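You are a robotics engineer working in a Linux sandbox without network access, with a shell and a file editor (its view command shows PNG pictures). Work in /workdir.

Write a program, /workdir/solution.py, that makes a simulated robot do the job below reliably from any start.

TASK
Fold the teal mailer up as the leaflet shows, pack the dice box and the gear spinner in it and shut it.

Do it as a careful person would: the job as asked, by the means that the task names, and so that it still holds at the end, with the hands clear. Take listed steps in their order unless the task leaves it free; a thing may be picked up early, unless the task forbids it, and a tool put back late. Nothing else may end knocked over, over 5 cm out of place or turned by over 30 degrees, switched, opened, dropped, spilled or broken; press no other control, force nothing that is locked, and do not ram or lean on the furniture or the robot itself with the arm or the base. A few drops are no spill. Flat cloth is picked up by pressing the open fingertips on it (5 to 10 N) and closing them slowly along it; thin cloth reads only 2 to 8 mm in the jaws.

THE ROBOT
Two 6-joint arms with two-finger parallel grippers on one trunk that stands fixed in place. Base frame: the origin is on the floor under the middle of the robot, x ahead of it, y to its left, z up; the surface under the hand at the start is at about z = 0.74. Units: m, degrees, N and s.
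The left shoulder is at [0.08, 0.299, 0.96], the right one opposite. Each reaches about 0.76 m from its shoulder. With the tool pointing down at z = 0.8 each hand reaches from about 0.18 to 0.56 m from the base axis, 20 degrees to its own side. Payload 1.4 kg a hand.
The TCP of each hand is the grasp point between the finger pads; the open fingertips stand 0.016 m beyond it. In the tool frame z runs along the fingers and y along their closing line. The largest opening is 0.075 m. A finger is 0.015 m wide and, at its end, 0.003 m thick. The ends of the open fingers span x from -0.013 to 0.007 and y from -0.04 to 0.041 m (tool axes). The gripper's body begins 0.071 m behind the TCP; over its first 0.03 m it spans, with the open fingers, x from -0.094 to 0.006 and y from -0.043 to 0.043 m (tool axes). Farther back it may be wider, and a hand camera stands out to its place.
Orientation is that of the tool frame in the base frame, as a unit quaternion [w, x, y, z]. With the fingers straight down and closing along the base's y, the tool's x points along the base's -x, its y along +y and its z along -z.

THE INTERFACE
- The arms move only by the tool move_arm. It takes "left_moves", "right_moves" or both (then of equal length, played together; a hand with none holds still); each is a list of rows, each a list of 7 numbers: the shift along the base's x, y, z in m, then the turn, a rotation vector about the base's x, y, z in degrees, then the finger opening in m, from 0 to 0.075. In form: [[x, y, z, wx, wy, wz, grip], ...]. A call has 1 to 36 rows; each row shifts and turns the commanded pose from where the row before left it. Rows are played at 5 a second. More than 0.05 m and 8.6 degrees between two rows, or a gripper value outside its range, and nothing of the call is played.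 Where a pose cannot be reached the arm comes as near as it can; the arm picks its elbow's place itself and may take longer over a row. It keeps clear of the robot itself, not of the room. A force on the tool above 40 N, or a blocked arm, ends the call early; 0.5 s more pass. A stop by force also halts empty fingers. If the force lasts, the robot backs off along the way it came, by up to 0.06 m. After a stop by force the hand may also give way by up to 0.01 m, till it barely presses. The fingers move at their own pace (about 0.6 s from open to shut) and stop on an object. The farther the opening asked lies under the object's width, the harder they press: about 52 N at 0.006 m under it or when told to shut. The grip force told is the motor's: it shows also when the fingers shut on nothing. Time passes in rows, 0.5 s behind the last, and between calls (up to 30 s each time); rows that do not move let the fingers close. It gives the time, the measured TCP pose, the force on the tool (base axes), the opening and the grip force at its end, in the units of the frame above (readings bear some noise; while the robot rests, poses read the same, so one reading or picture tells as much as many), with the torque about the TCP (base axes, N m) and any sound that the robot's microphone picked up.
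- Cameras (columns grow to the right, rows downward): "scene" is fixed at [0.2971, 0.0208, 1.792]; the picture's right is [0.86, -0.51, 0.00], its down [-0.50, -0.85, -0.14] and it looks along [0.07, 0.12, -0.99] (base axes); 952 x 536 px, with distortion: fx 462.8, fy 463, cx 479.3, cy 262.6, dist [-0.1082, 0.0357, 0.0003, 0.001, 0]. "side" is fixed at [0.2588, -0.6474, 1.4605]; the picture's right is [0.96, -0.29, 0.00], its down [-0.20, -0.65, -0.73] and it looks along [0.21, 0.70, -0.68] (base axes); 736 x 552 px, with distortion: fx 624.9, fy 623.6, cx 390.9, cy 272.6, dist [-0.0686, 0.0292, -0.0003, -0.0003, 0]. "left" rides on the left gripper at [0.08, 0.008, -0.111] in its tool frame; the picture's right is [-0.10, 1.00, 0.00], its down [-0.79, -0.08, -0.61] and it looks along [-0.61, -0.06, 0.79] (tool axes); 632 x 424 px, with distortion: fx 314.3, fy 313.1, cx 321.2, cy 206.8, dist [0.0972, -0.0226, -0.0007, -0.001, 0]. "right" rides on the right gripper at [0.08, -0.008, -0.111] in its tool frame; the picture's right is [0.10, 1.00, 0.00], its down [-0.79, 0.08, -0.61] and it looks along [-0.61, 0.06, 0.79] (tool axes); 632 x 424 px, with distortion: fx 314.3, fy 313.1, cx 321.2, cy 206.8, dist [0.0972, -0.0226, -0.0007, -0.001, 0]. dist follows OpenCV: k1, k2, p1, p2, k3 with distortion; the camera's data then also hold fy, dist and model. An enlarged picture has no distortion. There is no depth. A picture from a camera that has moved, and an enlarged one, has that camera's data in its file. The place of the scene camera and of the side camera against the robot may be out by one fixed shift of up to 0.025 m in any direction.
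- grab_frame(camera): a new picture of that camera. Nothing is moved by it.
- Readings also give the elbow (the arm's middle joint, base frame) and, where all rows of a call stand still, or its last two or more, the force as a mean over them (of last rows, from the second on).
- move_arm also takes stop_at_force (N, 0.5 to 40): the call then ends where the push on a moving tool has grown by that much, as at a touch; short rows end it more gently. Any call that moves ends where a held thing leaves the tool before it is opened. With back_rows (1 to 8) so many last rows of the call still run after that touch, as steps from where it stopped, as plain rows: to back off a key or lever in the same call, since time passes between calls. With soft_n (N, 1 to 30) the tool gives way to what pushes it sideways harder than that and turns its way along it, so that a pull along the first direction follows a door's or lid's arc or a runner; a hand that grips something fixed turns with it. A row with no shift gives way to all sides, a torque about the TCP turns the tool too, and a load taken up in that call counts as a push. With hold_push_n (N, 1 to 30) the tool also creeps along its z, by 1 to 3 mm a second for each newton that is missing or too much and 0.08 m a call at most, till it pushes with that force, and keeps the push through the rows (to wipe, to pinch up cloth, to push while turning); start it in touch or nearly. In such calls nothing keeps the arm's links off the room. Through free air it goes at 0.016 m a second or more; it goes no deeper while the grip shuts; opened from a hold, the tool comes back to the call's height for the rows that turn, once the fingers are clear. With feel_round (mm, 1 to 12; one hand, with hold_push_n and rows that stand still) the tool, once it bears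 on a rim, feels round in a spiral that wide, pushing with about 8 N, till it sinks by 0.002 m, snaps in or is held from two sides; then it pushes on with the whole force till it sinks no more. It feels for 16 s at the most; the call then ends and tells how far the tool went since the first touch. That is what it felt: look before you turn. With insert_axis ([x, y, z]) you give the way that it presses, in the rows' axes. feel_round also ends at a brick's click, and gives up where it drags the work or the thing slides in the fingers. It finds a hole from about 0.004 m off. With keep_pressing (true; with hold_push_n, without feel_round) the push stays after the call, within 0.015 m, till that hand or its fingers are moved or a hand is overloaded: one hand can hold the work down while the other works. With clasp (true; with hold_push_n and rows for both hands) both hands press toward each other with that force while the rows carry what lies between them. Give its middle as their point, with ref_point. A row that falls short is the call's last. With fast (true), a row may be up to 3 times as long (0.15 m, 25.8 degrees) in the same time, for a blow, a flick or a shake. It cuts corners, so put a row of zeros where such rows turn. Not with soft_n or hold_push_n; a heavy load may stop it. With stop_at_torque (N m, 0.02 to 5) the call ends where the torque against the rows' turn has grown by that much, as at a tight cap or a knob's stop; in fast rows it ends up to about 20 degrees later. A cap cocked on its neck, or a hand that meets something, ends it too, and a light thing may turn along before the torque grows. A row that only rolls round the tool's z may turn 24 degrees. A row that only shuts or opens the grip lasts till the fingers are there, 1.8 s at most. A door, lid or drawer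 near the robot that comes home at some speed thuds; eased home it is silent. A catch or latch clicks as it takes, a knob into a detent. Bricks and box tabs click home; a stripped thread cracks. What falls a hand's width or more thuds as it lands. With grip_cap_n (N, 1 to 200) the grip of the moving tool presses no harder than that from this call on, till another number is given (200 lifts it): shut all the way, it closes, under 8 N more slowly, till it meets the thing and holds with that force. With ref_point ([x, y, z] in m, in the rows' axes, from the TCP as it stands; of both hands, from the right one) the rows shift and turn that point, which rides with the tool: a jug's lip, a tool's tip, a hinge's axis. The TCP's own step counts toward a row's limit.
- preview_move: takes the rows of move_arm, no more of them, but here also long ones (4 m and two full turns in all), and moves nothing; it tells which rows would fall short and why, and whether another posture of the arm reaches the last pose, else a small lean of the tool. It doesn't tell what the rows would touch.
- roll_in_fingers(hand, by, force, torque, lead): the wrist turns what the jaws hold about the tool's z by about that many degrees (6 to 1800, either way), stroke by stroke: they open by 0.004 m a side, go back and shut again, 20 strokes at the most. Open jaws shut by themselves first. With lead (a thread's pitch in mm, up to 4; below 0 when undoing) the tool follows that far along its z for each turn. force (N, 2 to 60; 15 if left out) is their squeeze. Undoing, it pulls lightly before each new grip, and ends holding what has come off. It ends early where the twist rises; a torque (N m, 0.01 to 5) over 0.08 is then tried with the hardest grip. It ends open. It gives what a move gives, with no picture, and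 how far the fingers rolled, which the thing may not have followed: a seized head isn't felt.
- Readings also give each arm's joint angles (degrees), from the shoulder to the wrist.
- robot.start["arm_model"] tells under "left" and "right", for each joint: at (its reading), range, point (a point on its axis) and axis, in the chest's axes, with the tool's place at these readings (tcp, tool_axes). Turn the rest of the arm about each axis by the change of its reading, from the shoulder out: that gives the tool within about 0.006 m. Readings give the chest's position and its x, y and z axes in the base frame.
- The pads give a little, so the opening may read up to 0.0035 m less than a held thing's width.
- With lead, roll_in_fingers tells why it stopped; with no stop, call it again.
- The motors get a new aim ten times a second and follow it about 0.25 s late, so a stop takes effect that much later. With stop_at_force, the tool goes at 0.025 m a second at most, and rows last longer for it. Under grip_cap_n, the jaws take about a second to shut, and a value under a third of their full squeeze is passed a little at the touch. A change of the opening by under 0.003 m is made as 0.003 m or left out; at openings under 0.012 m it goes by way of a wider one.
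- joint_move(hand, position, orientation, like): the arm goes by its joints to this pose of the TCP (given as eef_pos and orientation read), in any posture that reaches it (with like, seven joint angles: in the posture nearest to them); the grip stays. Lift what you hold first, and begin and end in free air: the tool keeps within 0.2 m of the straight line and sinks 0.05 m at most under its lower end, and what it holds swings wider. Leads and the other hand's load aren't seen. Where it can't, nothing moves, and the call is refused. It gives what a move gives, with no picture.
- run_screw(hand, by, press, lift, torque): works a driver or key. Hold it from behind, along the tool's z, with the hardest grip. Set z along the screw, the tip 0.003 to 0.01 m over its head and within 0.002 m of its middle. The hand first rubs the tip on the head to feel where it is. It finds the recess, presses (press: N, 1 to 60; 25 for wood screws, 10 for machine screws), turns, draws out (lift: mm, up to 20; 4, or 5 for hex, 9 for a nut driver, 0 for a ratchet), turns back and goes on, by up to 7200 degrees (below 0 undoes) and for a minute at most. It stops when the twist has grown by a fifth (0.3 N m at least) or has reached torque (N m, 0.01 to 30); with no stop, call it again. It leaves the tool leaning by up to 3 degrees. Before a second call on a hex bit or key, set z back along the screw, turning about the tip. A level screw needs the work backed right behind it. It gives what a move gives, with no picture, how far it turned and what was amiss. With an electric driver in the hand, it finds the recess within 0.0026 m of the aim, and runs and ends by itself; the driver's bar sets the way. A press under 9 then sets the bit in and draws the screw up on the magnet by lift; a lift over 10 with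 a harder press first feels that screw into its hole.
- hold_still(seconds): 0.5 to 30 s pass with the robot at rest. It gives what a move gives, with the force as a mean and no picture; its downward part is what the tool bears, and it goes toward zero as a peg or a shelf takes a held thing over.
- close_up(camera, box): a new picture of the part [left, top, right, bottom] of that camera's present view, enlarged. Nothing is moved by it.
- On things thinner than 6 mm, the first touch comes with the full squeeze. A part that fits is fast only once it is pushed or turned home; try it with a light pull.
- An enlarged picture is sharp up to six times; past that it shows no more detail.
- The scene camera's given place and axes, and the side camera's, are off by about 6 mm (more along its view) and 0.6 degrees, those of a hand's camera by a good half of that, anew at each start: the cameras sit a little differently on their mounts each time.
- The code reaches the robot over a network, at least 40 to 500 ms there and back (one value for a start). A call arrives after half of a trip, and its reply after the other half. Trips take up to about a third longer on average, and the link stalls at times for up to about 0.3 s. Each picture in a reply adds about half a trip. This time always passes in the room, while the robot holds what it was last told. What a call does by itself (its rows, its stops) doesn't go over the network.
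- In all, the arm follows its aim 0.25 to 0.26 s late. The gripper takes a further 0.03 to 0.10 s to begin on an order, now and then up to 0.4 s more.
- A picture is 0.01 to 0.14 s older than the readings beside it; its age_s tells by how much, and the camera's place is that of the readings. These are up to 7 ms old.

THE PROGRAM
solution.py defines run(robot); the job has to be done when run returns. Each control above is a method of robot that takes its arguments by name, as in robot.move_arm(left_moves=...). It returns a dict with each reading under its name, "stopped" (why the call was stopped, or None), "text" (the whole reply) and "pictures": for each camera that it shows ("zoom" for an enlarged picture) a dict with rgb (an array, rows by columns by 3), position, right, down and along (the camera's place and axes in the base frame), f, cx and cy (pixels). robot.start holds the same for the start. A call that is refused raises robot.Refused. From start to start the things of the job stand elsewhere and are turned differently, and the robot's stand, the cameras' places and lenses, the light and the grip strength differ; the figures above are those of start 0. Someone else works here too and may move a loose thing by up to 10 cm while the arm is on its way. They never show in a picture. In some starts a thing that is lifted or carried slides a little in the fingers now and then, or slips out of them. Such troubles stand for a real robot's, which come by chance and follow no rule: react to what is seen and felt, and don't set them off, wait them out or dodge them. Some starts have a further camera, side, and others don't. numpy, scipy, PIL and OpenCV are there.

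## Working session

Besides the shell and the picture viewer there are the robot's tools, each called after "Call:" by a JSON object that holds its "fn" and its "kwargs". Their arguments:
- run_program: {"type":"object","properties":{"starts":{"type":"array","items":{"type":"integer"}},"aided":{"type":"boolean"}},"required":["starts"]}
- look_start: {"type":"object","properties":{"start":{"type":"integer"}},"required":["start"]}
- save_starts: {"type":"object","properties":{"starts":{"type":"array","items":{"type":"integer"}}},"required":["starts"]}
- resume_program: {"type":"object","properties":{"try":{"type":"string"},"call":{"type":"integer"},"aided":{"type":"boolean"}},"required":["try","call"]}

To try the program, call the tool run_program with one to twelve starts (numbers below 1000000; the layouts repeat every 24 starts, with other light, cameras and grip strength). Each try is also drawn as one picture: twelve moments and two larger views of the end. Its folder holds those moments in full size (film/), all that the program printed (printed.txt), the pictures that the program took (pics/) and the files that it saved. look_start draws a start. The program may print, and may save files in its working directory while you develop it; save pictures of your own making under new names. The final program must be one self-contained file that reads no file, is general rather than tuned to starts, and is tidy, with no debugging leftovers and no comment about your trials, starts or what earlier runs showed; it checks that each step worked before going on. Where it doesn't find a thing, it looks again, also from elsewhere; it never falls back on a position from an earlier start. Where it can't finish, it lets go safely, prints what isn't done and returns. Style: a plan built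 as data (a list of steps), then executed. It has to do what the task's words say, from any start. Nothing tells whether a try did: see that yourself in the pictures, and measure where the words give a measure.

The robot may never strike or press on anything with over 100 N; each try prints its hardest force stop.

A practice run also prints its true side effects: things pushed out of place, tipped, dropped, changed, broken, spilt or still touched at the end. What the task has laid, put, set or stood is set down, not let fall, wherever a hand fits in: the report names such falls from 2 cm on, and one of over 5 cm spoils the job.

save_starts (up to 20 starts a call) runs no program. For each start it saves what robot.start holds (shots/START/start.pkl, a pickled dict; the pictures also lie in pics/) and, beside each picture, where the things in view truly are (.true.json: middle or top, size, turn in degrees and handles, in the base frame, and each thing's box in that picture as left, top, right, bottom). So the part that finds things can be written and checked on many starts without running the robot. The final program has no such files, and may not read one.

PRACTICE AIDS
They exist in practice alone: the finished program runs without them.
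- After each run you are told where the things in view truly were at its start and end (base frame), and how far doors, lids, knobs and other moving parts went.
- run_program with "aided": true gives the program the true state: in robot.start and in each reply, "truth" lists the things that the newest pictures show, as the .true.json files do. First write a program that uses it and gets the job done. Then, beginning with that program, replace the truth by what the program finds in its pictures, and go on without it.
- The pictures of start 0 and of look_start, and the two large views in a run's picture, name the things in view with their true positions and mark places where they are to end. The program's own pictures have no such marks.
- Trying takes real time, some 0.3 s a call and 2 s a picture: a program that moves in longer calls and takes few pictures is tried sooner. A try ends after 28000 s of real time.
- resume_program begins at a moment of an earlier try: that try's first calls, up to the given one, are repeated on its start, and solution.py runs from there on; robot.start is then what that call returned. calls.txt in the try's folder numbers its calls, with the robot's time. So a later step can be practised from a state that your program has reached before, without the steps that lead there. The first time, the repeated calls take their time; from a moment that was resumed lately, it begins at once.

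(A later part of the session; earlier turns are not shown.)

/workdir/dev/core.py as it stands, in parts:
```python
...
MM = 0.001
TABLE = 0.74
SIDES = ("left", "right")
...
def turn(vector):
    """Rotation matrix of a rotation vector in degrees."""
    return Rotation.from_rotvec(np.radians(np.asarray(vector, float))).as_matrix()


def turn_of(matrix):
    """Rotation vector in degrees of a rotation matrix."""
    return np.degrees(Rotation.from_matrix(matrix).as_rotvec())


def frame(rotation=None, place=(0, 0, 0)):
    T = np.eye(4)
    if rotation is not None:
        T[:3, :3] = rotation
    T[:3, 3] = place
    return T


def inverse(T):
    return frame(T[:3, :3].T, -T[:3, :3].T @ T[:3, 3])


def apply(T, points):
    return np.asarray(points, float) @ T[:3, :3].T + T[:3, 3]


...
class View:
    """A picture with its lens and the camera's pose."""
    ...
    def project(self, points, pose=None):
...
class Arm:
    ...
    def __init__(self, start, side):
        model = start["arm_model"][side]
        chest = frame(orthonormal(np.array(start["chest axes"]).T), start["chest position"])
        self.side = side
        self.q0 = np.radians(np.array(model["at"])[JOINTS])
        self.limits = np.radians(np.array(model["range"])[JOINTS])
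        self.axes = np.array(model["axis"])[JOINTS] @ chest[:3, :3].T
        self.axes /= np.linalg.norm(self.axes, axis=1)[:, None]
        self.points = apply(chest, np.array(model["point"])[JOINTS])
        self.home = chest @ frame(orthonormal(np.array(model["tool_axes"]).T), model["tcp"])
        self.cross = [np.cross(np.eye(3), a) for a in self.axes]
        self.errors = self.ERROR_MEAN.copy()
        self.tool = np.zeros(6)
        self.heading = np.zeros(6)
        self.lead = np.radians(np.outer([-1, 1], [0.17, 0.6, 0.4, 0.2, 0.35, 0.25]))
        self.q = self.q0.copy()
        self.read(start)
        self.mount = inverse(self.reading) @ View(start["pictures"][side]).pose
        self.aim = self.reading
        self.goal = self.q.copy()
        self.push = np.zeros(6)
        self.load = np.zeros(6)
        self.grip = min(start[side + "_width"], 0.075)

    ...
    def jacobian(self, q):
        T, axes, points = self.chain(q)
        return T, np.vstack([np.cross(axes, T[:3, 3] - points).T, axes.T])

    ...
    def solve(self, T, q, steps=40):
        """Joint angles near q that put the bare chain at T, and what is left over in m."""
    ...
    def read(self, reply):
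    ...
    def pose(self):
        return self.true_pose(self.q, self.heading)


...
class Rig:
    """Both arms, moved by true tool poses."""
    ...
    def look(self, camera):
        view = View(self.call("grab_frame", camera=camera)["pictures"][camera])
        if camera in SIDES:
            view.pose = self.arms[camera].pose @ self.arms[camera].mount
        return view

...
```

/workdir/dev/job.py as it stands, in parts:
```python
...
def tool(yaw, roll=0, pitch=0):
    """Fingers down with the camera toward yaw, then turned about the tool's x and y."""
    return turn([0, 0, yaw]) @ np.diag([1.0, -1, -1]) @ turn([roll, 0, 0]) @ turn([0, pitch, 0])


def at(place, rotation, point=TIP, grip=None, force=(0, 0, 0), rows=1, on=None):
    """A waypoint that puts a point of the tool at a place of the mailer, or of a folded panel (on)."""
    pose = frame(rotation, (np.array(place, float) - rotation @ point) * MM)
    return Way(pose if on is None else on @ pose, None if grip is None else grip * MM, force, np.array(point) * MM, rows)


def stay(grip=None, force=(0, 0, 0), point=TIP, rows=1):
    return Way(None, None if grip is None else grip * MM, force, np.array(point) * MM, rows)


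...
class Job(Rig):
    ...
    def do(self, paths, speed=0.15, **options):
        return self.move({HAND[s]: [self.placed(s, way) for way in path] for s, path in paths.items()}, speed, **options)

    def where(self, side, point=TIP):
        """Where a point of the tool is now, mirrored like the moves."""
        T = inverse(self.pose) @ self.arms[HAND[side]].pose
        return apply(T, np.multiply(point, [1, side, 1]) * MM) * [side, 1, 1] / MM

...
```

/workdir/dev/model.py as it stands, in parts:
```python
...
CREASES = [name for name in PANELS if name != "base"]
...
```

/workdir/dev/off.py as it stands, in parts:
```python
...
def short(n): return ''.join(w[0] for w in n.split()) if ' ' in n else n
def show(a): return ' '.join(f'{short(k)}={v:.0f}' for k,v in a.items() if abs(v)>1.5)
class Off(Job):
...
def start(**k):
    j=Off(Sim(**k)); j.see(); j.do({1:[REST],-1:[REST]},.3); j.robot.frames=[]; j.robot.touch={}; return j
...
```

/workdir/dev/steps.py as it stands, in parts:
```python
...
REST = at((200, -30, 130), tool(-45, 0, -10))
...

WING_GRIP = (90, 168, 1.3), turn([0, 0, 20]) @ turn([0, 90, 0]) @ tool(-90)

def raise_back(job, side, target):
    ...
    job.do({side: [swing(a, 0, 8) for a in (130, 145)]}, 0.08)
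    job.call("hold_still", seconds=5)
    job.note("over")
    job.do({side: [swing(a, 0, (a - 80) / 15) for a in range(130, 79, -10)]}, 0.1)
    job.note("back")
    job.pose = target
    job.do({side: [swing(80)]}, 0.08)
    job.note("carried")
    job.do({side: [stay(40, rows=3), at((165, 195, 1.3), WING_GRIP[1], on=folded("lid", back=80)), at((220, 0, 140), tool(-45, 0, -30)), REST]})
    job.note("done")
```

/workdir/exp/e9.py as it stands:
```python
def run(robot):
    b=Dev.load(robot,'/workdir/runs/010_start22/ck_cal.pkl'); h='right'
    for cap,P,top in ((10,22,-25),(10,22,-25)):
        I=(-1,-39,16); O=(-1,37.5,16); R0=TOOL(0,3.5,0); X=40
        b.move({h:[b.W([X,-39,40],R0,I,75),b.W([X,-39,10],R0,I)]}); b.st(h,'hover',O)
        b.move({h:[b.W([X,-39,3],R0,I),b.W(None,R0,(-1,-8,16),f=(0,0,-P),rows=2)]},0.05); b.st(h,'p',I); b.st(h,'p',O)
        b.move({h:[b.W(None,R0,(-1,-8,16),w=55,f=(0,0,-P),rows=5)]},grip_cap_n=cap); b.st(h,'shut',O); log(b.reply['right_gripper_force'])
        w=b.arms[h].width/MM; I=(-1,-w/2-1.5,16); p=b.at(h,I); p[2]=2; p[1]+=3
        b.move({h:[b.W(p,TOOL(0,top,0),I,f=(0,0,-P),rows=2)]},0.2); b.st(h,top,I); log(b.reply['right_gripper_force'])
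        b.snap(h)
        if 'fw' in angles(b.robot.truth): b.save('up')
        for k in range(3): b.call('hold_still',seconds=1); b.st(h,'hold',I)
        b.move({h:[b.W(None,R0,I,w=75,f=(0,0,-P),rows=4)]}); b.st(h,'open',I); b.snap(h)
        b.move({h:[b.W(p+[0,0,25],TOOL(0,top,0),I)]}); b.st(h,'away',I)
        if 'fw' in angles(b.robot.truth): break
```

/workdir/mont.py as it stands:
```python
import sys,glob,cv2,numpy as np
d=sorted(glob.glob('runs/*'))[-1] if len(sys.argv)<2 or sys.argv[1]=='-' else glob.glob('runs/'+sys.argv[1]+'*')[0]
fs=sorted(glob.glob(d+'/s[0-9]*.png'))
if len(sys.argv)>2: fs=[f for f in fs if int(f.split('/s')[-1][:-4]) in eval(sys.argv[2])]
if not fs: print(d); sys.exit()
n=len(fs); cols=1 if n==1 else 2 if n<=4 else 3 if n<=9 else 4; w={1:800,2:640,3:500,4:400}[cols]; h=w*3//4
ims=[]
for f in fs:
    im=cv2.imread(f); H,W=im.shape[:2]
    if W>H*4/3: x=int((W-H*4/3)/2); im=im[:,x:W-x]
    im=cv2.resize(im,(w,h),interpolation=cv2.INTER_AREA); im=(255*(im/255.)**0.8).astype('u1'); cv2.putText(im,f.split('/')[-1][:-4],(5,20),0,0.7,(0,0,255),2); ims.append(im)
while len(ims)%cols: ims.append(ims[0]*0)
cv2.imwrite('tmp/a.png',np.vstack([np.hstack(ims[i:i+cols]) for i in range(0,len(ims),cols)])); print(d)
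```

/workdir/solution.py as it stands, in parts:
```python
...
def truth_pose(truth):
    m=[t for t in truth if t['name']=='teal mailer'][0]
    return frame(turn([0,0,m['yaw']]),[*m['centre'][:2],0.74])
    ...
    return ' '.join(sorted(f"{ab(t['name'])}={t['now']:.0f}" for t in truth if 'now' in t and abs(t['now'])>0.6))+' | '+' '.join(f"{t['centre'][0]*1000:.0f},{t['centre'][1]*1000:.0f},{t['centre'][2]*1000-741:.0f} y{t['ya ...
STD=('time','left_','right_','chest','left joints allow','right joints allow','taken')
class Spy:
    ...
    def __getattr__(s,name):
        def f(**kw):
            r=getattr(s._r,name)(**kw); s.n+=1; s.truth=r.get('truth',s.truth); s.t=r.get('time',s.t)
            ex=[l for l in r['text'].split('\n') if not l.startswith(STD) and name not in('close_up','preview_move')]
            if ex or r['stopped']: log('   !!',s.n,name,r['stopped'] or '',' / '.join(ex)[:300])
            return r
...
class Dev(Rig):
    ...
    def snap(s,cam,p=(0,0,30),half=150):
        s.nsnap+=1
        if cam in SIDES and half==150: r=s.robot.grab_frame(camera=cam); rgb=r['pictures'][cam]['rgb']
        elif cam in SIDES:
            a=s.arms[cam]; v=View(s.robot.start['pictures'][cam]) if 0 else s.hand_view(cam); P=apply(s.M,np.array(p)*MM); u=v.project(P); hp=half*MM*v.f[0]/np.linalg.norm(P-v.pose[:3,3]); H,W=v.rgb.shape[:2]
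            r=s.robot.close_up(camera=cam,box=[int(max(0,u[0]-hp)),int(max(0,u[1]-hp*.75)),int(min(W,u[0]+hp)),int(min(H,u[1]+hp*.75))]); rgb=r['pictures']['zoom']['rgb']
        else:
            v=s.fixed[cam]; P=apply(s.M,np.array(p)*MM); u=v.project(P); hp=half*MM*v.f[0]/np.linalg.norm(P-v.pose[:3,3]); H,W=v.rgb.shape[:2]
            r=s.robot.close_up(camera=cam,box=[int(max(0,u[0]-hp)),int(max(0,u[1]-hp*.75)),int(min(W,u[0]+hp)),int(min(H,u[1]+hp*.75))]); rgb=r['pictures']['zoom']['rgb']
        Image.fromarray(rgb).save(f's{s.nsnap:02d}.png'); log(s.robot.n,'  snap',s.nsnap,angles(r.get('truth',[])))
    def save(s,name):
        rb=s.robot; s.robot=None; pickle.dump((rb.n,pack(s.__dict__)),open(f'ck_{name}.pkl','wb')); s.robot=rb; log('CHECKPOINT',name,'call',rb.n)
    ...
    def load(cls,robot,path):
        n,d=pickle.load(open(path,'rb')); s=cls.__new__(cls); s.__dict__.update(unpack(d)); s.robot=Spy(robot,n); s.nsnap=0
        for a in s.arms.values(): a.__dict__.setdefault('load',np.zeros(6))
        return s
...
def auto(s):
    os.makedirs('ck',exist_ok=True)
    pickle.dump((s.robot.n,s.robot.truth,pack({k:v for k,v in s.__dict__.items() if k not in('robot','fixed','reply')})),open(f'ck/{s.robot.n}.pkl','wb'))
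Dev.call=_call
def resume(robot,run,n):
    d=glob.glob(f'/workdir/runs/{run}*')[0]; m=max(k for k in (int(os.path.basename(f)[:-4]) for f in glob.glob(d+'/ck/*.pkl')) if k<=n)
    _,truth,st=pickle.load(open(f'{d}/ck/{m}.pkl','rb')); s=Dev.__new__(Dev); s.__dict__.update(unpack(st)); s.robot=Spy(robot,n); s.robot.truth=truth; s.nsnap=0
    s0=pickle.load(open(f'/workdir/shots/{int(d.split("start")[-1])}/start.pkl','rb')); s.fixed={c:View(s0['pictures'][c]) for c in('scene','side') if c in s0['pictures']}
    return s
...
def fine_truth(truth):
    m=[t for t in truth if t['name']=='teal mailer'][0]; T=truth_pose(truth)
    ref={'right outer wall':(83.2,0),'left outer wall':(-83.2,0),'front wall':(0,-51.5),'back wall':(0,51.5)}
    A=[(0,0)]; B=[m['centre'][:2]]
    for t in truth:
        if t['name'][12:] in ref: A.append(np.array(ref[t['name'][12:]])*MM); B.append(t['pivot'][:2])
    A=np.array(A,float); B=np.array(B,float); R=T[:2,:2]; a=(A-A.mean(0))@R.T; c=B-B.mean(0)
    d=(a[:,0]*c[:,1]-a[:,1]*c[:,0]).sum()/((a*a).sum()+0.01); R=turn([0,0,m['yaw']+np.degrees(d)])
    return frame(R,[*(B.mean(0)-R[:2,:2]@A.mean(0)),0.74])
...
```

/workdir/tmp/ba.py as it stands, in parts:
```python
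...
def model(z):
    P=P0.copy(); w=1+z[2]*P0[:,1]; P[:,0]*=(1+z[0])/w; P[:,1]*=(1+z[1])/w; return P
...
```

```bash
cd /workdir && cp dev/dbg.py dev/dbg_old.py && cat > dev/dbg.py <<'E'

import pickle, os, time, glob
from PIL import Image
np.set_printoptions(precision=4, suppress=True, linewidth=200)
LOG=open('log.txt','w') if __name__!='offline' else None
def log(*a):
    LOG.write(' '.join(str(x) for x in a)+'\n'); LOG.flush()
def short(n): return ''.join(w[0] for w in n.split()) if ' ' in n else n
def show(a): return ' '.join(f'{short(k)}={v:.0f}' for k,v in a.items() if abs(v)>1.5)
def true_angles(truth):
    return {t['name'][12:].replace(' wall top',' top').replace(' wall','').replace('lid wing','wing').replace('tuck flap','tuck'):t['now'] for t in truth if 'now' in t}
def fine_truth(truth):
    m=[t for t in truth if t['name']=='teal mailer']
    if not m: return None
    m=m[0]; R=turn([0,0,m['yaw']])[:2,:2]
    ref={'right outer wall':(83.2,0),'left outer wall':(-83.2,0),'front wall':(0,-51.5),'back wall':(0,51.5)}
    A=[(0,0)]; B=[m['centre'][:2]]
    for t in truth:
        if t['name'][12:] in ref: A.append(np.array(ref[t['name'][12:]])*MM); B.append(t['pivot'][:2])
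    A=np.array(A,float); B=np.array(B,float); a=(A-A.mean(0))@R.T; c=B-B.mean(0)
    d=(a[:,0]*c[:,1]-a[:,1]*c[:,0]).sum()/((a*a).sum()+0.01); R=turn([0,0,m['yaw']+np.degrees(d)])
    return frame(R,[*(B.mean(0)-R[:2,:2]@A.mean(0)),0.74])
STD=('time','left_','right_','chest','left joints allow','right joints allow','taken')
class Spy:
    def __init__(s,robot,n=0): s._r=robot; s.start=robot.start; s.Refused=robot.Refused; s.n=n; s.truth=robot.start.get('truth',[]); s.t=0
    def __getattr__(s,name):
        def f(**kw):
            r=getattr(s._r,name)(**kw); s.n+=1; s.truth=r.get('truth',s.truth); s.t=r.get('time',s.t)
            ex=[l for l in r['text'].split('\n') if not l.startswith(STD) and name not in('close_up','preview_move')]
            if ex or r['stopped']: log('   !!',s.n,name,r['stopped'] or '',' / '.join(ex)[:300])
            return r
        return f
def pack(o):
    if type(o).__module__==Rig.__module__: return {'__cls':type(o).__name__,'d':pack(o.__dict__)}
    if isinstance(o,dict): return {k:pack(v) for k,v in o.items()}
    if isinstance(o,(list,tuple)): return type(o)(pack(v) for v in o)
    return o
def unpack(o):
    if isinstance(o,dict) and '__cls' in o:
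        c=globals()[o['__cls']]; x=c.__new__(c); x.__dict__.update(unpack(o['d'])); return x
    if isinstance(o,dict): return {k:unpack(v) for k,v in o.items()}
    if isinstance(o,(list,tuple)): return type(o)(unpack(v) for v in o)
    return o
class Dev(Job):
    nsnap=0; snaps=()
    def call(s,name,**kw):
        r=Rig.call(s,name,**kw); s.known={**getattr(s,'known',{}),**true_angles(s.robot.truth)}; os.makedirs('ck',exist_ok=True)
        pickle.dump((s.robot.n,s.robot.truth,pack({k:v for k,v in s.__dict__.items() if k not in('robot','fixed','reply','snaps')})),open(f'ck/{s.robot.n}.pkl','wb'))
        return r
    def see(s,*a,**k):
        s.call('grab_frame',camera='scene'); s.pose=s.D@fine_truth(s.robot.truth); s.angles={c:s.known.get(c,0) for c in CREASES}
    def note(s,tag):
        T=fine_truth(s.robot.truth); D=np.eye(4) if T is None else inverse(s.pose)@s.D@T; m=[t for t in s.robot.truth if t['name']=='teal mailer']
        F=lambda h:(s.arms[h].force@s.pose[:3,:3]).round(0)
        log(f"[{s.robot.n}] {s.robot.t:.0f}s {tag}: {show(true_angles(s.robot.truth))} | d{(D[:2,3]/MM).round(0)} {turn_of(D[:3,:3])[2]:.0f} z{[(round(t['centre'][2]*1000-741),t['tilt']) for t in m]} R{s.where(1).round(0)} {F('right')} w{s.arms['right'].width/MM:.0f} L{s.where(-1).round(0)} {F('left')} w{s.arms['left'].width/MM:.0f}")
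        for t,*a in s.snaps:
            if t==tag: s.snap(*a)
    def snap(s,cam,p=(0,0,50),half=170):
        s.nsnap+=1
        if cam in SIDES: r=s.call('grab_frame',camera=cam); rgb=r['pictures'][cam]['rgb']
        else:
            v=s.fixed[cam]; P=apply(s.pose,np.array(p)*MM); u=v.project(P); hp=half*MM*v.f[0]/np.linalg.norm(P-v.pose[:3,3]); H,W=v.rgb.shape[:2]
            r=s.call('close_up',camera=cam,box=[int(max(0,u[0]-hp)),int(max(0,u[1]-hp*.75)),int(min(W,u[0]+hp)),int(min(H,u[1]+hp*.75))]); rgb=r['pictures']['zoom']['rgb']
        Image.fromarray(rgb).save(f's{s.nsnap:02d}.png'); log('     snap',s.nsnap,cam,show(true_angles(s.robot.truth)))
def resume(robot,run,n):
    d=glob.glob(f'/workdir/runs/{run}*')[0]; s=Dev.__new__(Dev)
    if run=='010':
        s.__dict__.update(unpack(pickle.load(open(d+'/ck_cal.pkl','rb'))[1])); truth=[]; s.pose=s.M; s.D=s.M@inverse(frame(turn([0,0,-84.8]),[0.38,0.0372,0.74]))
        for a in s.arms.values(): a.load=np.zeros(6)
    else:
        m=max(k for k in (int(os.path.basename(f)[:-4]) for f in glob.glob(d+'/ck/*.pkl')) if k<=n)
        _,truth,st=pickle.load(open(f'{d}/ck/{m}.pkl','rb')); s.__dict__.update(unpack(st))
    s.robot=Spy(robot,n); s.robot.truth=truth; s.nsnap=0
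    s0=pickle.load(open(f'/workdir/shots/{int(d.split("start")[-1])}/start.pkl','rb')); s.fixed={c:View(s0['pictures'][c]) for c in('scene','side') if c in s0['pictures']}
    return s
def place(x,y,yaw): return frame(turn([0,0,yaw]),[x,y,TABLE])
E
cat > mk.sh <<'E'
cat dev/core.py dev/model.py dev/job.py dev/steps.py dev/dbg.py exp/$1.py > solution.py
E
python3 - <<'E'
s=open('dev/steps.py').read()
s=s.replace('''WING_GRIP =''','''def slide(job, side, target, yaw=-45, spot=(0, 0)):
    """Slide the mailer over the table under two fingertips."""
    down, spot = tool(yaw), np.array([*spot, 0.0])
    job.do({side: [at(spot + [0, 0, 80], down, grip=75), at(spot + [0, 0, 10], down)]})
    job.do({side: [at(spot + [0, 0, 3], down), stay(force=(0, 0, -10), rows=2)]}, 0.05)
    job.pose = target
    job.do({side: [at(spot + [0, 0, 3], down, force=(0, 0, -10))]}, 0.08)
    job.do({side: [stay(), at(spot + [0, 0, 80], down), REST]})


WING_GRIP =''')
s=s.replace("at((220, 0, 140), tool(-45, 0, -30)), REST]","at((220, 20, 130), tool(-20, 0, -50)), REST]")
open('dev/steps.py','w').write(s)
E
cat > exp/f1.py <<'E'
def run(robot):
    j=resume(robot,'010',39); j.see(); j.do({1:[REST],-1:[REST]},.2)
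    slide(j,1,place(.36,.02,-112)); j.note('slid'); j.see(); j.note('seen')
    j.snaps=[('pinched','right'),('under','right'),('shut','right'),('117','side'),('over','side'),('done','side')]
    raise_back(j,1,place(.43,0,-90)); j.see(); j.note('end')
E
sh mk.sh f1
```

```text
(no output)
```

Call:
{"fn": "resume_program", "kwargs": {"try": "010_start22", "call": 39, "aided": true}}

```text
start 22: the program crashed; ended at 66 s after 7 calls; force stops 0; side effects: none; picture: runs/024_start22/film.png
truly, at the start (base frame, m): teal mailer middle [0.38, 0.037, 0.741], turned -85.0 degrees; dice box middle [0.351, -0.26, 0.749], turned 95.0 degrees; teal mailer inside top [0.384, 0.037, 0.743], turned -85.0 degrees; gear spinner middle [0.537, 0.261, 0.748], turned 26.0 degrees; teal mailer right inner wall middle [0.397, -0.143, 0.741], turned to -0.0 degrees (shut 90.0, open 0.0); teal mailer right wall top middle [0.394, -0.11, 0.741], turned to -0.0 degrees (shut 90.0, open 0.0); teal mailer right outer wall middle [0.391, -0.076, 0.741], turned to -0.0 degrees (shut 90.0, open 0.0); teal mailer right front ear middle [0.309, -0.072, 0.741], turned to -0.0 degrees (shut 90.0, open 0.0); teal mailer right back ear middle [0.47, -0.058, 0.741], turned to 0.0 degrees (shut 90.0, open 0.0); teal mailer front wall middle [0.299, 0.03, 0.741], turned to 0.0 degrees (shut 90.0, open 0.0); teal mailer right lid wing middle [0.551, -0.042, 0.741], turned to 0.0 degrees (shut 90.0, open 0.0); teal mailer back wall middle [0.462, 0.045, 0.741], turned to -0.0 degrees (shut 90.0, open 0.0); teal mailer lid middle [0.542, 0.052, 0.741], turned to -0.0 degrees (shut 90.0, open 0.0); teal mailer left inner wall middle [0.364, 0.217, 0.741], turned to -0.0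 degrees (shut 90.0, open 0.0); teal mailer left front ear middle [0.291, 0.132, 0.741], turned to -0.0 degrees (shut 90.0, open 0.0); teal mailer left outer wall middle [0.37, 0.151, 0.741], turned to -0.0 degrees (shut 90.0, open 0.0)
truly, at the end (base frame, m): teal mailer middle [0.378, 0.035, 0.742], turned -86.0 degrees; dice box middle [0.351, -0.26, 0.749], turned 95.0 degrees; teal mailer inside top [0.382, 0.035, 0.743], turned -86.0 degrees; gear spinner middle [0.537, 0.261, 0.748], turned 26.0 degrees; teal mailer left inner wall middle [0.365, 0.215, 0.742], turned to -0.0 degrees (shut 90.0, open 0.0); teal mailer left wall top middle [0.367, 0.182, 0.742], turned to 0.0 degrees (shut 90.0, open 0.0); teal mailer left outer wall middle [0.37, 0.149, 0.742], turned to 0.0 degrees (shut 90.0, open 0.0); teal mailer right front ear middle [0.306, -0.073, 0.742], turned to 0.0 degrees (shut 90.0, open 0.0); teal mailer left front ear middle [0.29, 0.131, 0.742], turned to 0.0 degrees (shut 90.0, open 0.0); teal mailer right inner wall middle [0.392, -0.145, 0.742], turned to -0.0 degrees (shut 90.0, open 0.0); teal mailer right wall top middle [0.389, -0.113, 0.742], turned to -0.0 degrees (shut 90.0, open 0.0); teal mailer left back ear middle [0.451, 0.143, 0.742], turned to 0.0 degrees (shut 90.0, open 0.0); teal mailer right outer wall middle [0.387, -0.079, 0.742], turned to 0.0 degrees (shut 90.0, open 0.0); teal mailer front wall middle [0.297, 0.029, 0.742], turned to 0.0 degrees (shut 90.0, open 0.0); teal mailer left lid wing middle [0.533, 0.141, 0.742], turned to 0.0 degrees (shut 90.0, open 0.0); teal mailer back wall middle [0.46, 0.041, 0.741], turned to 0.0 degrees (shut 90.0, open 0.0)
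truly, parts that move: teal mailer right inner wall turns from 90 (shut) to 0 (open) degrees: -0 at the start, -0 to -0 on the way, -0 at the end; teal mailer right wall top turns from 90 (shut) to 0 (open) degrees: -0 at the start, -0 to -0 on the way, -0 at the end; teal mailer right outer wall turns from 90 (shut) to 0 (open) degrees: -0 at the start, -0 to -0 on the way, 0 at the end; teal mailer right front ear turns from 90 (shut) to 0 (open) degrees: -0 at the start, -0 to -0 on the way, 0 at the end; teal mailer right back ear turns from 90 (shut) to 0 (open) degrees: 0 at the start, 0 to 0 on the way, 0 at the end; teal mailer front wall turns from 90 (shut) to 0 (open) degrees: 0 at the start, 0 to 0 on the way, 0 at the end; teal mailer right lid wing turns from 90 (shut) to 0 (open) degrees: 0 at the start, 0 to 0 on the way, 0 at the end; teal mailer back wall turns from 90 (shut) to 0 (open) degrees: -0 at the start, -0 to -0 on the way, 0 at the end
Traceback (most recent call last):
  File "solution.py", line 733, in run
    raise_back(j,1,place(.43,0,-90)); j.see(); j.note('end')
    ~~~~~~~~~~^^^^^^^^^^^^^^^^^^^^^^
  File "solution.py", line 622, in raise_back
    pinch_up(job, side, (123.5, 172), (1, 0), tool(-90, 0, -6))
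    ~~~~~~~~^^^^^^^^^^^^^^^^^^^^^^^^^^^^^^^^^^^^^^^^^^^^^^^^^^^
  File "solution.py", line 598, in pinch_up
    job.do({side: [at(start + [0, 0, 60], level, outer, 75), at(start + [0, 0, 8], level, outer)]})
    ~~~~~~^^^^^^^^^^^^^^^^^^^^^^^^^^^^^^^^^^^^^^^^^^^^^^^^^^^^^^^^^^^^^^^^^^^^^^^^^^^^^^^^^^^^^^^^^
  File "solution.py", line 560, in do
    return self.move({HAND[s]: [self.placed(s, way) for way in path] for s, path in paths.items()}, speed, **options)
           ~~~~~~~~~^^^^^^^^^^^^^^^^^^^^^^^^^^^^^^^^^^^^^^^^^^^^^^^^^^^^^^^^^^^^^^^^^^^^^^^^^^^^^^^^^^^^^^^^^^^^^^^^^
  File "solution.py", line 439, in move
    return self.play({s: self.rows(arms[s], poses[s], grips[s], loads[s]) for s in paths}, **options)
                         ~~~~~~~~~^^^^^^^^^^^^^^^^^^^^^^^^^^^^^^^^^^^^^^^
  File "solution.py", line 392, in rows
    raise OutOfReach(f"the {arm.side} hand cannot reach {T[:3, 3].round(3)}")
<run_path>.OutOfReach: the right hand cannot reach [ 0.526 -0.045  0.824]
```

```bash
cd /workdir && d=$(python3 mont.py) && echo $d && cut -c1-220 $d/log.txt
```

```text
runs/024_start22
[45] 66s slid:  | d[-26.   7.] 27 z[(1, 0)] R[198. -29. 132.] [-2.  1.  1.] w75 L[ 191. -114.  128.] [-0. -1. -0.] w75
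[46] 66s seen:  | d[ 0. -0.] 0 z[(1, 0)] R[ 182. -135.  132.] [-1.  1.  1.] w75 L[202. -32. 128.] [-1. -1. -0.] w75
```

```bash
cd /workdir && tail -8 runs/024_start22/calls.txt | cut -c1-400; ls runs/024_start22/film
```

```text
39 55.2 s move_arm
40 55.4 s grab_frame
41 57.6 s move_arm
42 60.3 s move_arm
43 61.5 s move_arm
44 63.0 s move_arm
45 65.8 s move_arm
46 65.9 s grab_frame
00_52s.png
01_52s.png
02_55s.png
03_55s.png
04_55s.png
05_61s.png
06_61s.png
07_66s.png
08_66s.png
09_66s.png
10_66s.png
11_66s.png
```

View /workdir/runs/024_start22/film.png

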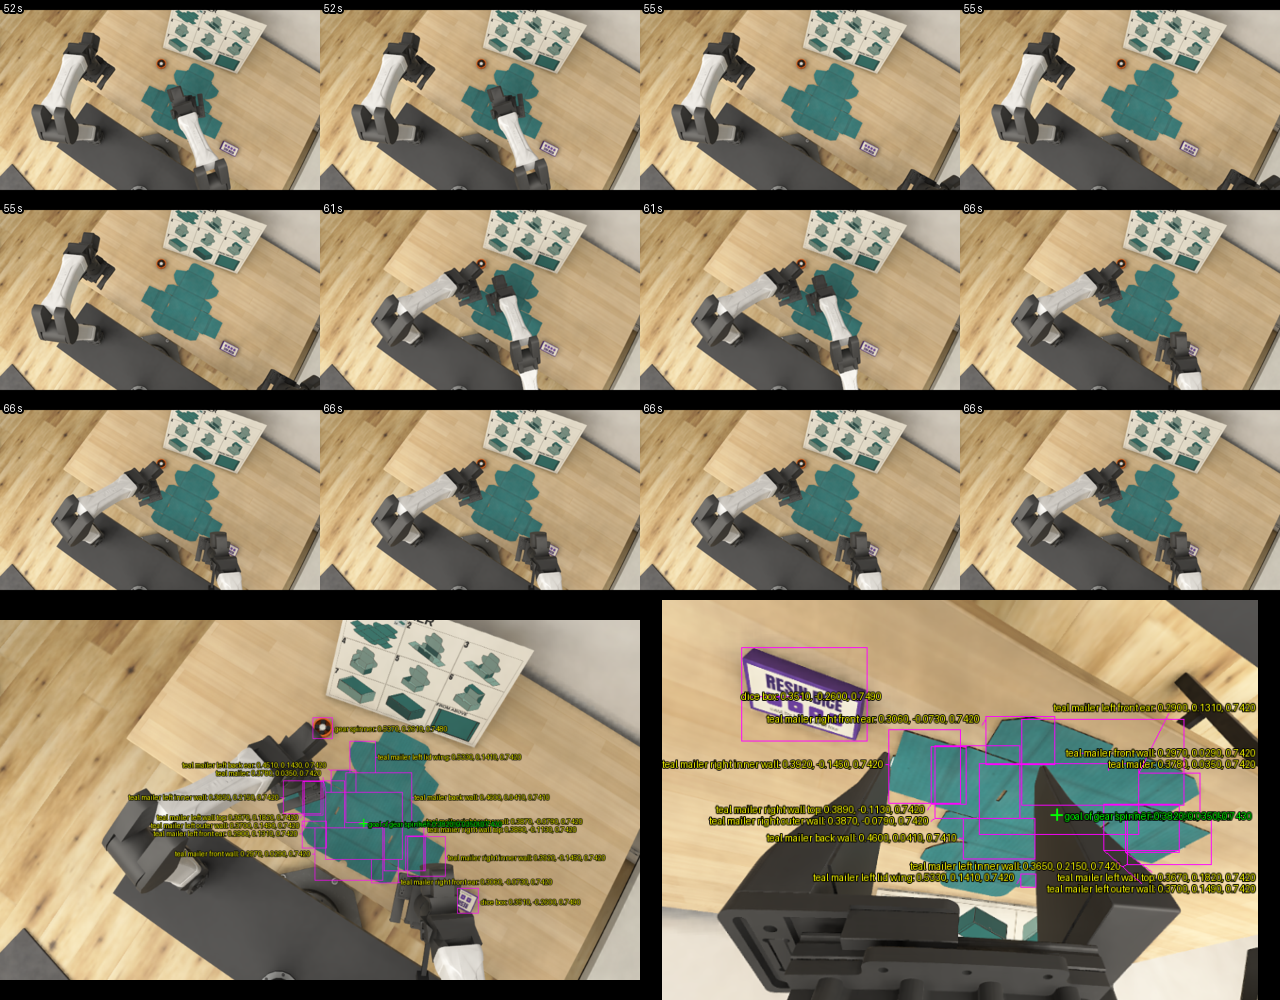

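```bash
cd /workdir && cat > tmp/rd.py <<'E'
import sys
__name__='offline'
for f in('core','model','job','steps','dbg'): exec(open(f'/workdir/dev/{f}.py').read())
d=glob.glob('/workdir/runs/'+sys.argv[1]+'*')[0]
for n in eval(sys.argv[2]):
    _,truth,st=pickle.load(open(f'{d}/ck/{n}.pkl','rb')); j=Dev.__new__(Dev); j.__dict__.update(unpack(st)); s=int(sys.argv[3]); a=j.arms[HAND[s]]; w=a.width/MM/2
    print(n,j.where(s,(-1,w,16)).round(1),j.where(s,(-1,-w,16)).round(1),'F',(a.force@j.pose[:3,:3]).round(0),'lag',np.degrees(a.goal-a.q).round(1),[(t['centre'],t['yaw']) for t in truth if t['name']=='teal mailer'],show(true_angles(truth)))
E
python3 tmp/rd.py 024 'range(42,46)' 1
```

```text
42 [-26.5 -25.3  11.2] [26.5 27.7 11.3] F [ 1. -0.  1.] lag [ 0.1  0.2 -0.1  0.1 -0.1  0.1] [([0.38, 0.037, 0.741], -85.0)] 
43 [-26.4 -27.    0.3] [26.5 25.8  0.3] F [ 2. -2. 10.] lag [-0.  -0.2 -0.3  0.4  0.  -0. ] [([0.38, 0.037, 0.741], -85.0)] 
44 [-46.  -15.6   0.6] [ 6.2 38.  -0.4] F [-7.  2.  7.] lag [-0.2 -0.2  0.3  4.8 -1.2  0.6] [([0.379, 0.036, 0.741], -86.0)] 
45 [171.5 -55.4 132.3] [224.6  -2.5 132.3] F [-2.  1.  1.] lag [-0.1  0.   0.5 -0.2 -0.2 -0.2] [([0.378, 0.035, 0.742], -86.0)] 
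```

```bash
cd /workdir && cat >> dev/dbg.py <<'E'
def spring(b,h):
    "force the tool exerts (mailer axes), from the joint lag"
    a=b.arms[h]; qc,_=a.solve(a.aim,a.q); tau=(qc-a.q-a.push)*a.STIFFNESS; T,J=a.jacobian(a.q); Jp=J[:3]+np.cross(J[3:].T,0.016*T[:3,2]).T
    w=1/np.array([.3,.8,.6,.05,.06,.05]); return (np.linalg.lstsq(Jp.T*w[:,None],tau*w,rcond=None)[0]@b.pose[:3,:3]).round(1)
E
cat > exp/f2.py <<'E'
def run(robot):
    j=resume(robot,'010',39); j.see(); j.do({1:[REST],-1:[REST]},.2)
    down=tool(0); spot=np.array([148,0,0.])
    j.do({1:[at(spot+[0,0,60],down,grip=75),at(spot+[0,0,10],down)]})
    j.do({1:[at(spot+[0,0,3],down),stay(force=(0,0,-12),rows=2)]},0.05); j.note('down'); log(spring(j,'right'))
    P=j.pose
    for dx,dy,a in((0,0,-15),(0,0,-30),(-40,0,-30),(-80,0,-30),(-80,-40,-30),(0,-20,-30)):
        j.pose=P@frame(turn([0,0,a]),np.array([dx,dy,0])*MM); j.do({1:[at(spot+[0,0,3],down,force=(0,0,-12))]},0.06); j.note(str((dx,dy,a))); log(spring(j,'right'))
    j.do({1:[stay(),at(spot+[0,0,60],down)]}); j.note('up')
E
sh mk.sh f2
```

```text
(no output)
```

Call:
{"fn": "resume_program", "kwargs": {"try": "010_start22", "call": 39, "aided": true}}

```text
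start 22: the program ran to its end; ended at 72 s after 11 calls; force stops 0; side effects: none; picture: runs/025_start22/film.png
truly, at the start (base frame, m): teal mailer middle [0.38, 0.037, 0.741], turned -85.0 degrees; dice box middle [0.351, -0.26, 0.749], turned 95.0 degrees; teal mailer inside top [0.384, 0.037, 0.743], turned -85.0 degrees; gear spinner middle [0.537, 0.261, 0.748], turned 26.0 degrees; teal mailer right inner wall middle [0.397, -0.143, 0.741], turned to -0.0 degrees (shut 90.0, open 0.0); teal mailer right wall top middle [0.394, -0.11, 0.741], turned to -0.0 degrees (shut 90.0, open 0.0); teal mailer right outer wall middle [0.391, -0.076, 0.741], turned to -0.0 degrees (shut 90.0, open 0.0); teal mailer right front ear middle [0.309, -0.072, 0.741], turned to -0.0 degrees (shut 90.0, open 0.0); teal mailer right back ear middle [0.47, -0.058, 0.741], turned to 0.0 degrees (shut 90.0, open 0.0); teal mailer front wall middle [0.299, 0.03, 0.741], turned to 0.0 degrees (shut 90.0, open 0.0); teal mailer right lid wing middle [0.551, -0.042, 0.741], turned to 0.0 degrees (shut 90.0, open 0.0); teal mailer back wall middle [0.462, 0.045, 0.741], turned to -0.0 degrees (shut 90.0, open 0.0); teal mailer lid middle [0.542, 0.052, 0.741], turned to -0.0 degrees (shut 90.0, open 0.0); teal mailer left inner wall middle [0.364, 0.217, 0.741], turned to -0.0 degrees (shut 90.0, open 0.0); teal mailer left front ear middle [0.291, 0.132, 0.741], turned to -0.0 degrees (shut 90.0, open 0.0); teal mailer left outer wall middle [0.37, 0.151, 0.741], turned to -0.0 degrees (shut 90.0, open 0.0)
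truly, at the end (base frame, m): teal mailer middle [0.349, 0.063, 0.742], turned -101.0 degrees; dice box middle [0.351, -0.26, 0.749], turned 95.0 degrees; teal mailer inside top [0.353, 0.062, 0.743], turned -101.0 degrees; gear spinner middle [0.537, 0.261, 0.748], turned 26.0 degrees; teal mailer right inner wall middle [0.314, -0.114, 0.742], turned to 0.1 degrees (shut 90.0, open 0.0); teal mailer right wall top middle [0.32, -0.082, 0.742], turned to -0.1 degrees (shut 90.0, open 0.0); teal mailer right outer wall middle [0.327, -0.049, 0.742], turned to 0.0 degrees (shut 90.0, open 0.0); teal mailer right front ear middle [0.25, -0.022, 0.742], turned to 0.0 degrees (shut 90.0, open 0.0); teal mailer right back ear middle [0.408, -0.053, 0.742], turned to 0.0 degrees (shut 90.0, open 0.0); teal mailer left inner wall middle [0.384, 0.241, 0.742], turned to 0.0 degrees (shut 90.0, open 0.0); teal mailer left wall top middle [0.378, 0.208, 0.742], turned to 0.0 degrees (shut 90.0, open 0.0); teal mailer left front ear middle [0.29, 0.179, 0.742], turned to 0.0 degrees (shut 90.0, open 0.0); teal mailer left outer wall middle [0.371, 0.175, 0.742], turned to -0.0 degrees (shut 90.0, open 0.0); teal mailer front wall middle [0.269, 0.079, 0.742], turned to 0.0 degrees (shut 90.0, open 0.0); teal mailer left back ear middle [0.448, 0.148, 0.742], turned to 0.0 degrees (shut 90.0, open 0.0); teal mailer right lid wing middle [0.49, -0.061, 0.742], turned to 0.0 degrees (shut 90.0, open 0.0)
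truly, parts that move: teal mailer right inner wall turns from 90 (shut) to 0 (open) degrees: -0 at the start, -0 to 0.1 on the way, 0.1 at the end; teal mailer right wall top turns from 90 (shut) to 0 (open) degrees: -0 at the start, -0.1 to 0.2 on the way, -0.1 at the end; teal mailer right outer wall turns from 90 (shut) to 0 (open) degrees: -0 at the start, -0 to -0 on the way, 0 at the end; teal mailer right front ear turns from 90 (shut) to 0 (open) degrees: -0 at the start, -0 to -0 on the way, 0 at the end; teal mailer right back ear turns from 90 (shut) to 0 (open) degrees: 0 at the start, 0 to 0 on the way, 0 at the end; teal mailer front wall turns from 90 (shut) to 0 (open) degrees: 0 at the start, 0 to 0 on the way, 0 at the end; teal mailer right lid wing turns from 90 (shut) to 0 (open) degrees: 0 at the start, 0 to 0 on the way, 0 at the end; teal mailer back wall turns from 90 (shut) to 0 (open) degrees: -0 at the start, -0 to -0 on the way, 0 at the end
```

```bash
cd /workdir && d=$(python3 mont.py) && echo $d && cut -c1-150 $d/log.txt
```

```text
runs/025_start22
[43] 61s down:  | d[-0. -0.] 0 z[(1, 0)] R[148.  -1.  -1.] [-1. -0. 13.] w75 L[201. -29. 129.] [-2. -2. -1.] w75
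[ -0.1  -0.2 -10.3]
[44] 63s (0, 0, -15):  | d[-3. -5.] 12 z[(1, 0)] R[148.  19.   2.] [-0.  4.  8.] w75 L[186. -80. 129.] [-1. -2.  0.] w75
[-1.1 -2.7 -9.2]
[45] 64s (0, 0, -30):  | d[ -6. -19.] 20 z[(1, 0)] R[144.  21.   2.] [-1.  4.  8.] w75 L[ 159. -126.  129.] [-1. -2.  1.] w75
[-0.6 -3.1 -9.2]
[46] 66s (-40, 0, -30):  | d[ 18. -12.] 17 z[(1, 0)] R[164.  15.   2.] [ 4.  3. 10.] w75 L[ 125. -106.  129.] [ 0. -1.  0.] w75
[ -2.1  -2.6 -10.6]
[47] 67s (-80, 0, -30):  | d[39. -3.] 13 z[(1, 0)] R[180.  12.   2.] [ 6.  4. 11.] w75 L[ 90. -86. 129.] [ 0. -1. -1.] w75
[-3.1 -2.7 -9.7]
[48] 68s (-80, -40, -30):  | d[14. 19.] 10 z[(1, 0)] R[152.  20.   3.] [-0.  5.  9.] w75 L[110. -51. 129.] [-0. -2. -1.] w75
[ -0.9  -3.1 -10.8]
[49] 70s (0, -20, -30):  | d[-23. -23.] 13 z[(1, 0)] R[120.  -3.   1.] [-4. -2.  8.] w75 L[ 169. -108.  129.] [ 1. -1. -0.] w75
[  2.5   1.1 -10. ]
[50] 72s up:  | d[-21. -22.] 14 z[(1, 0)] R[144.  -1.  61.] [-1. -0. -2.] w75 L[ 169. -108.  129.] [ 0. -1. -0.] w75
```

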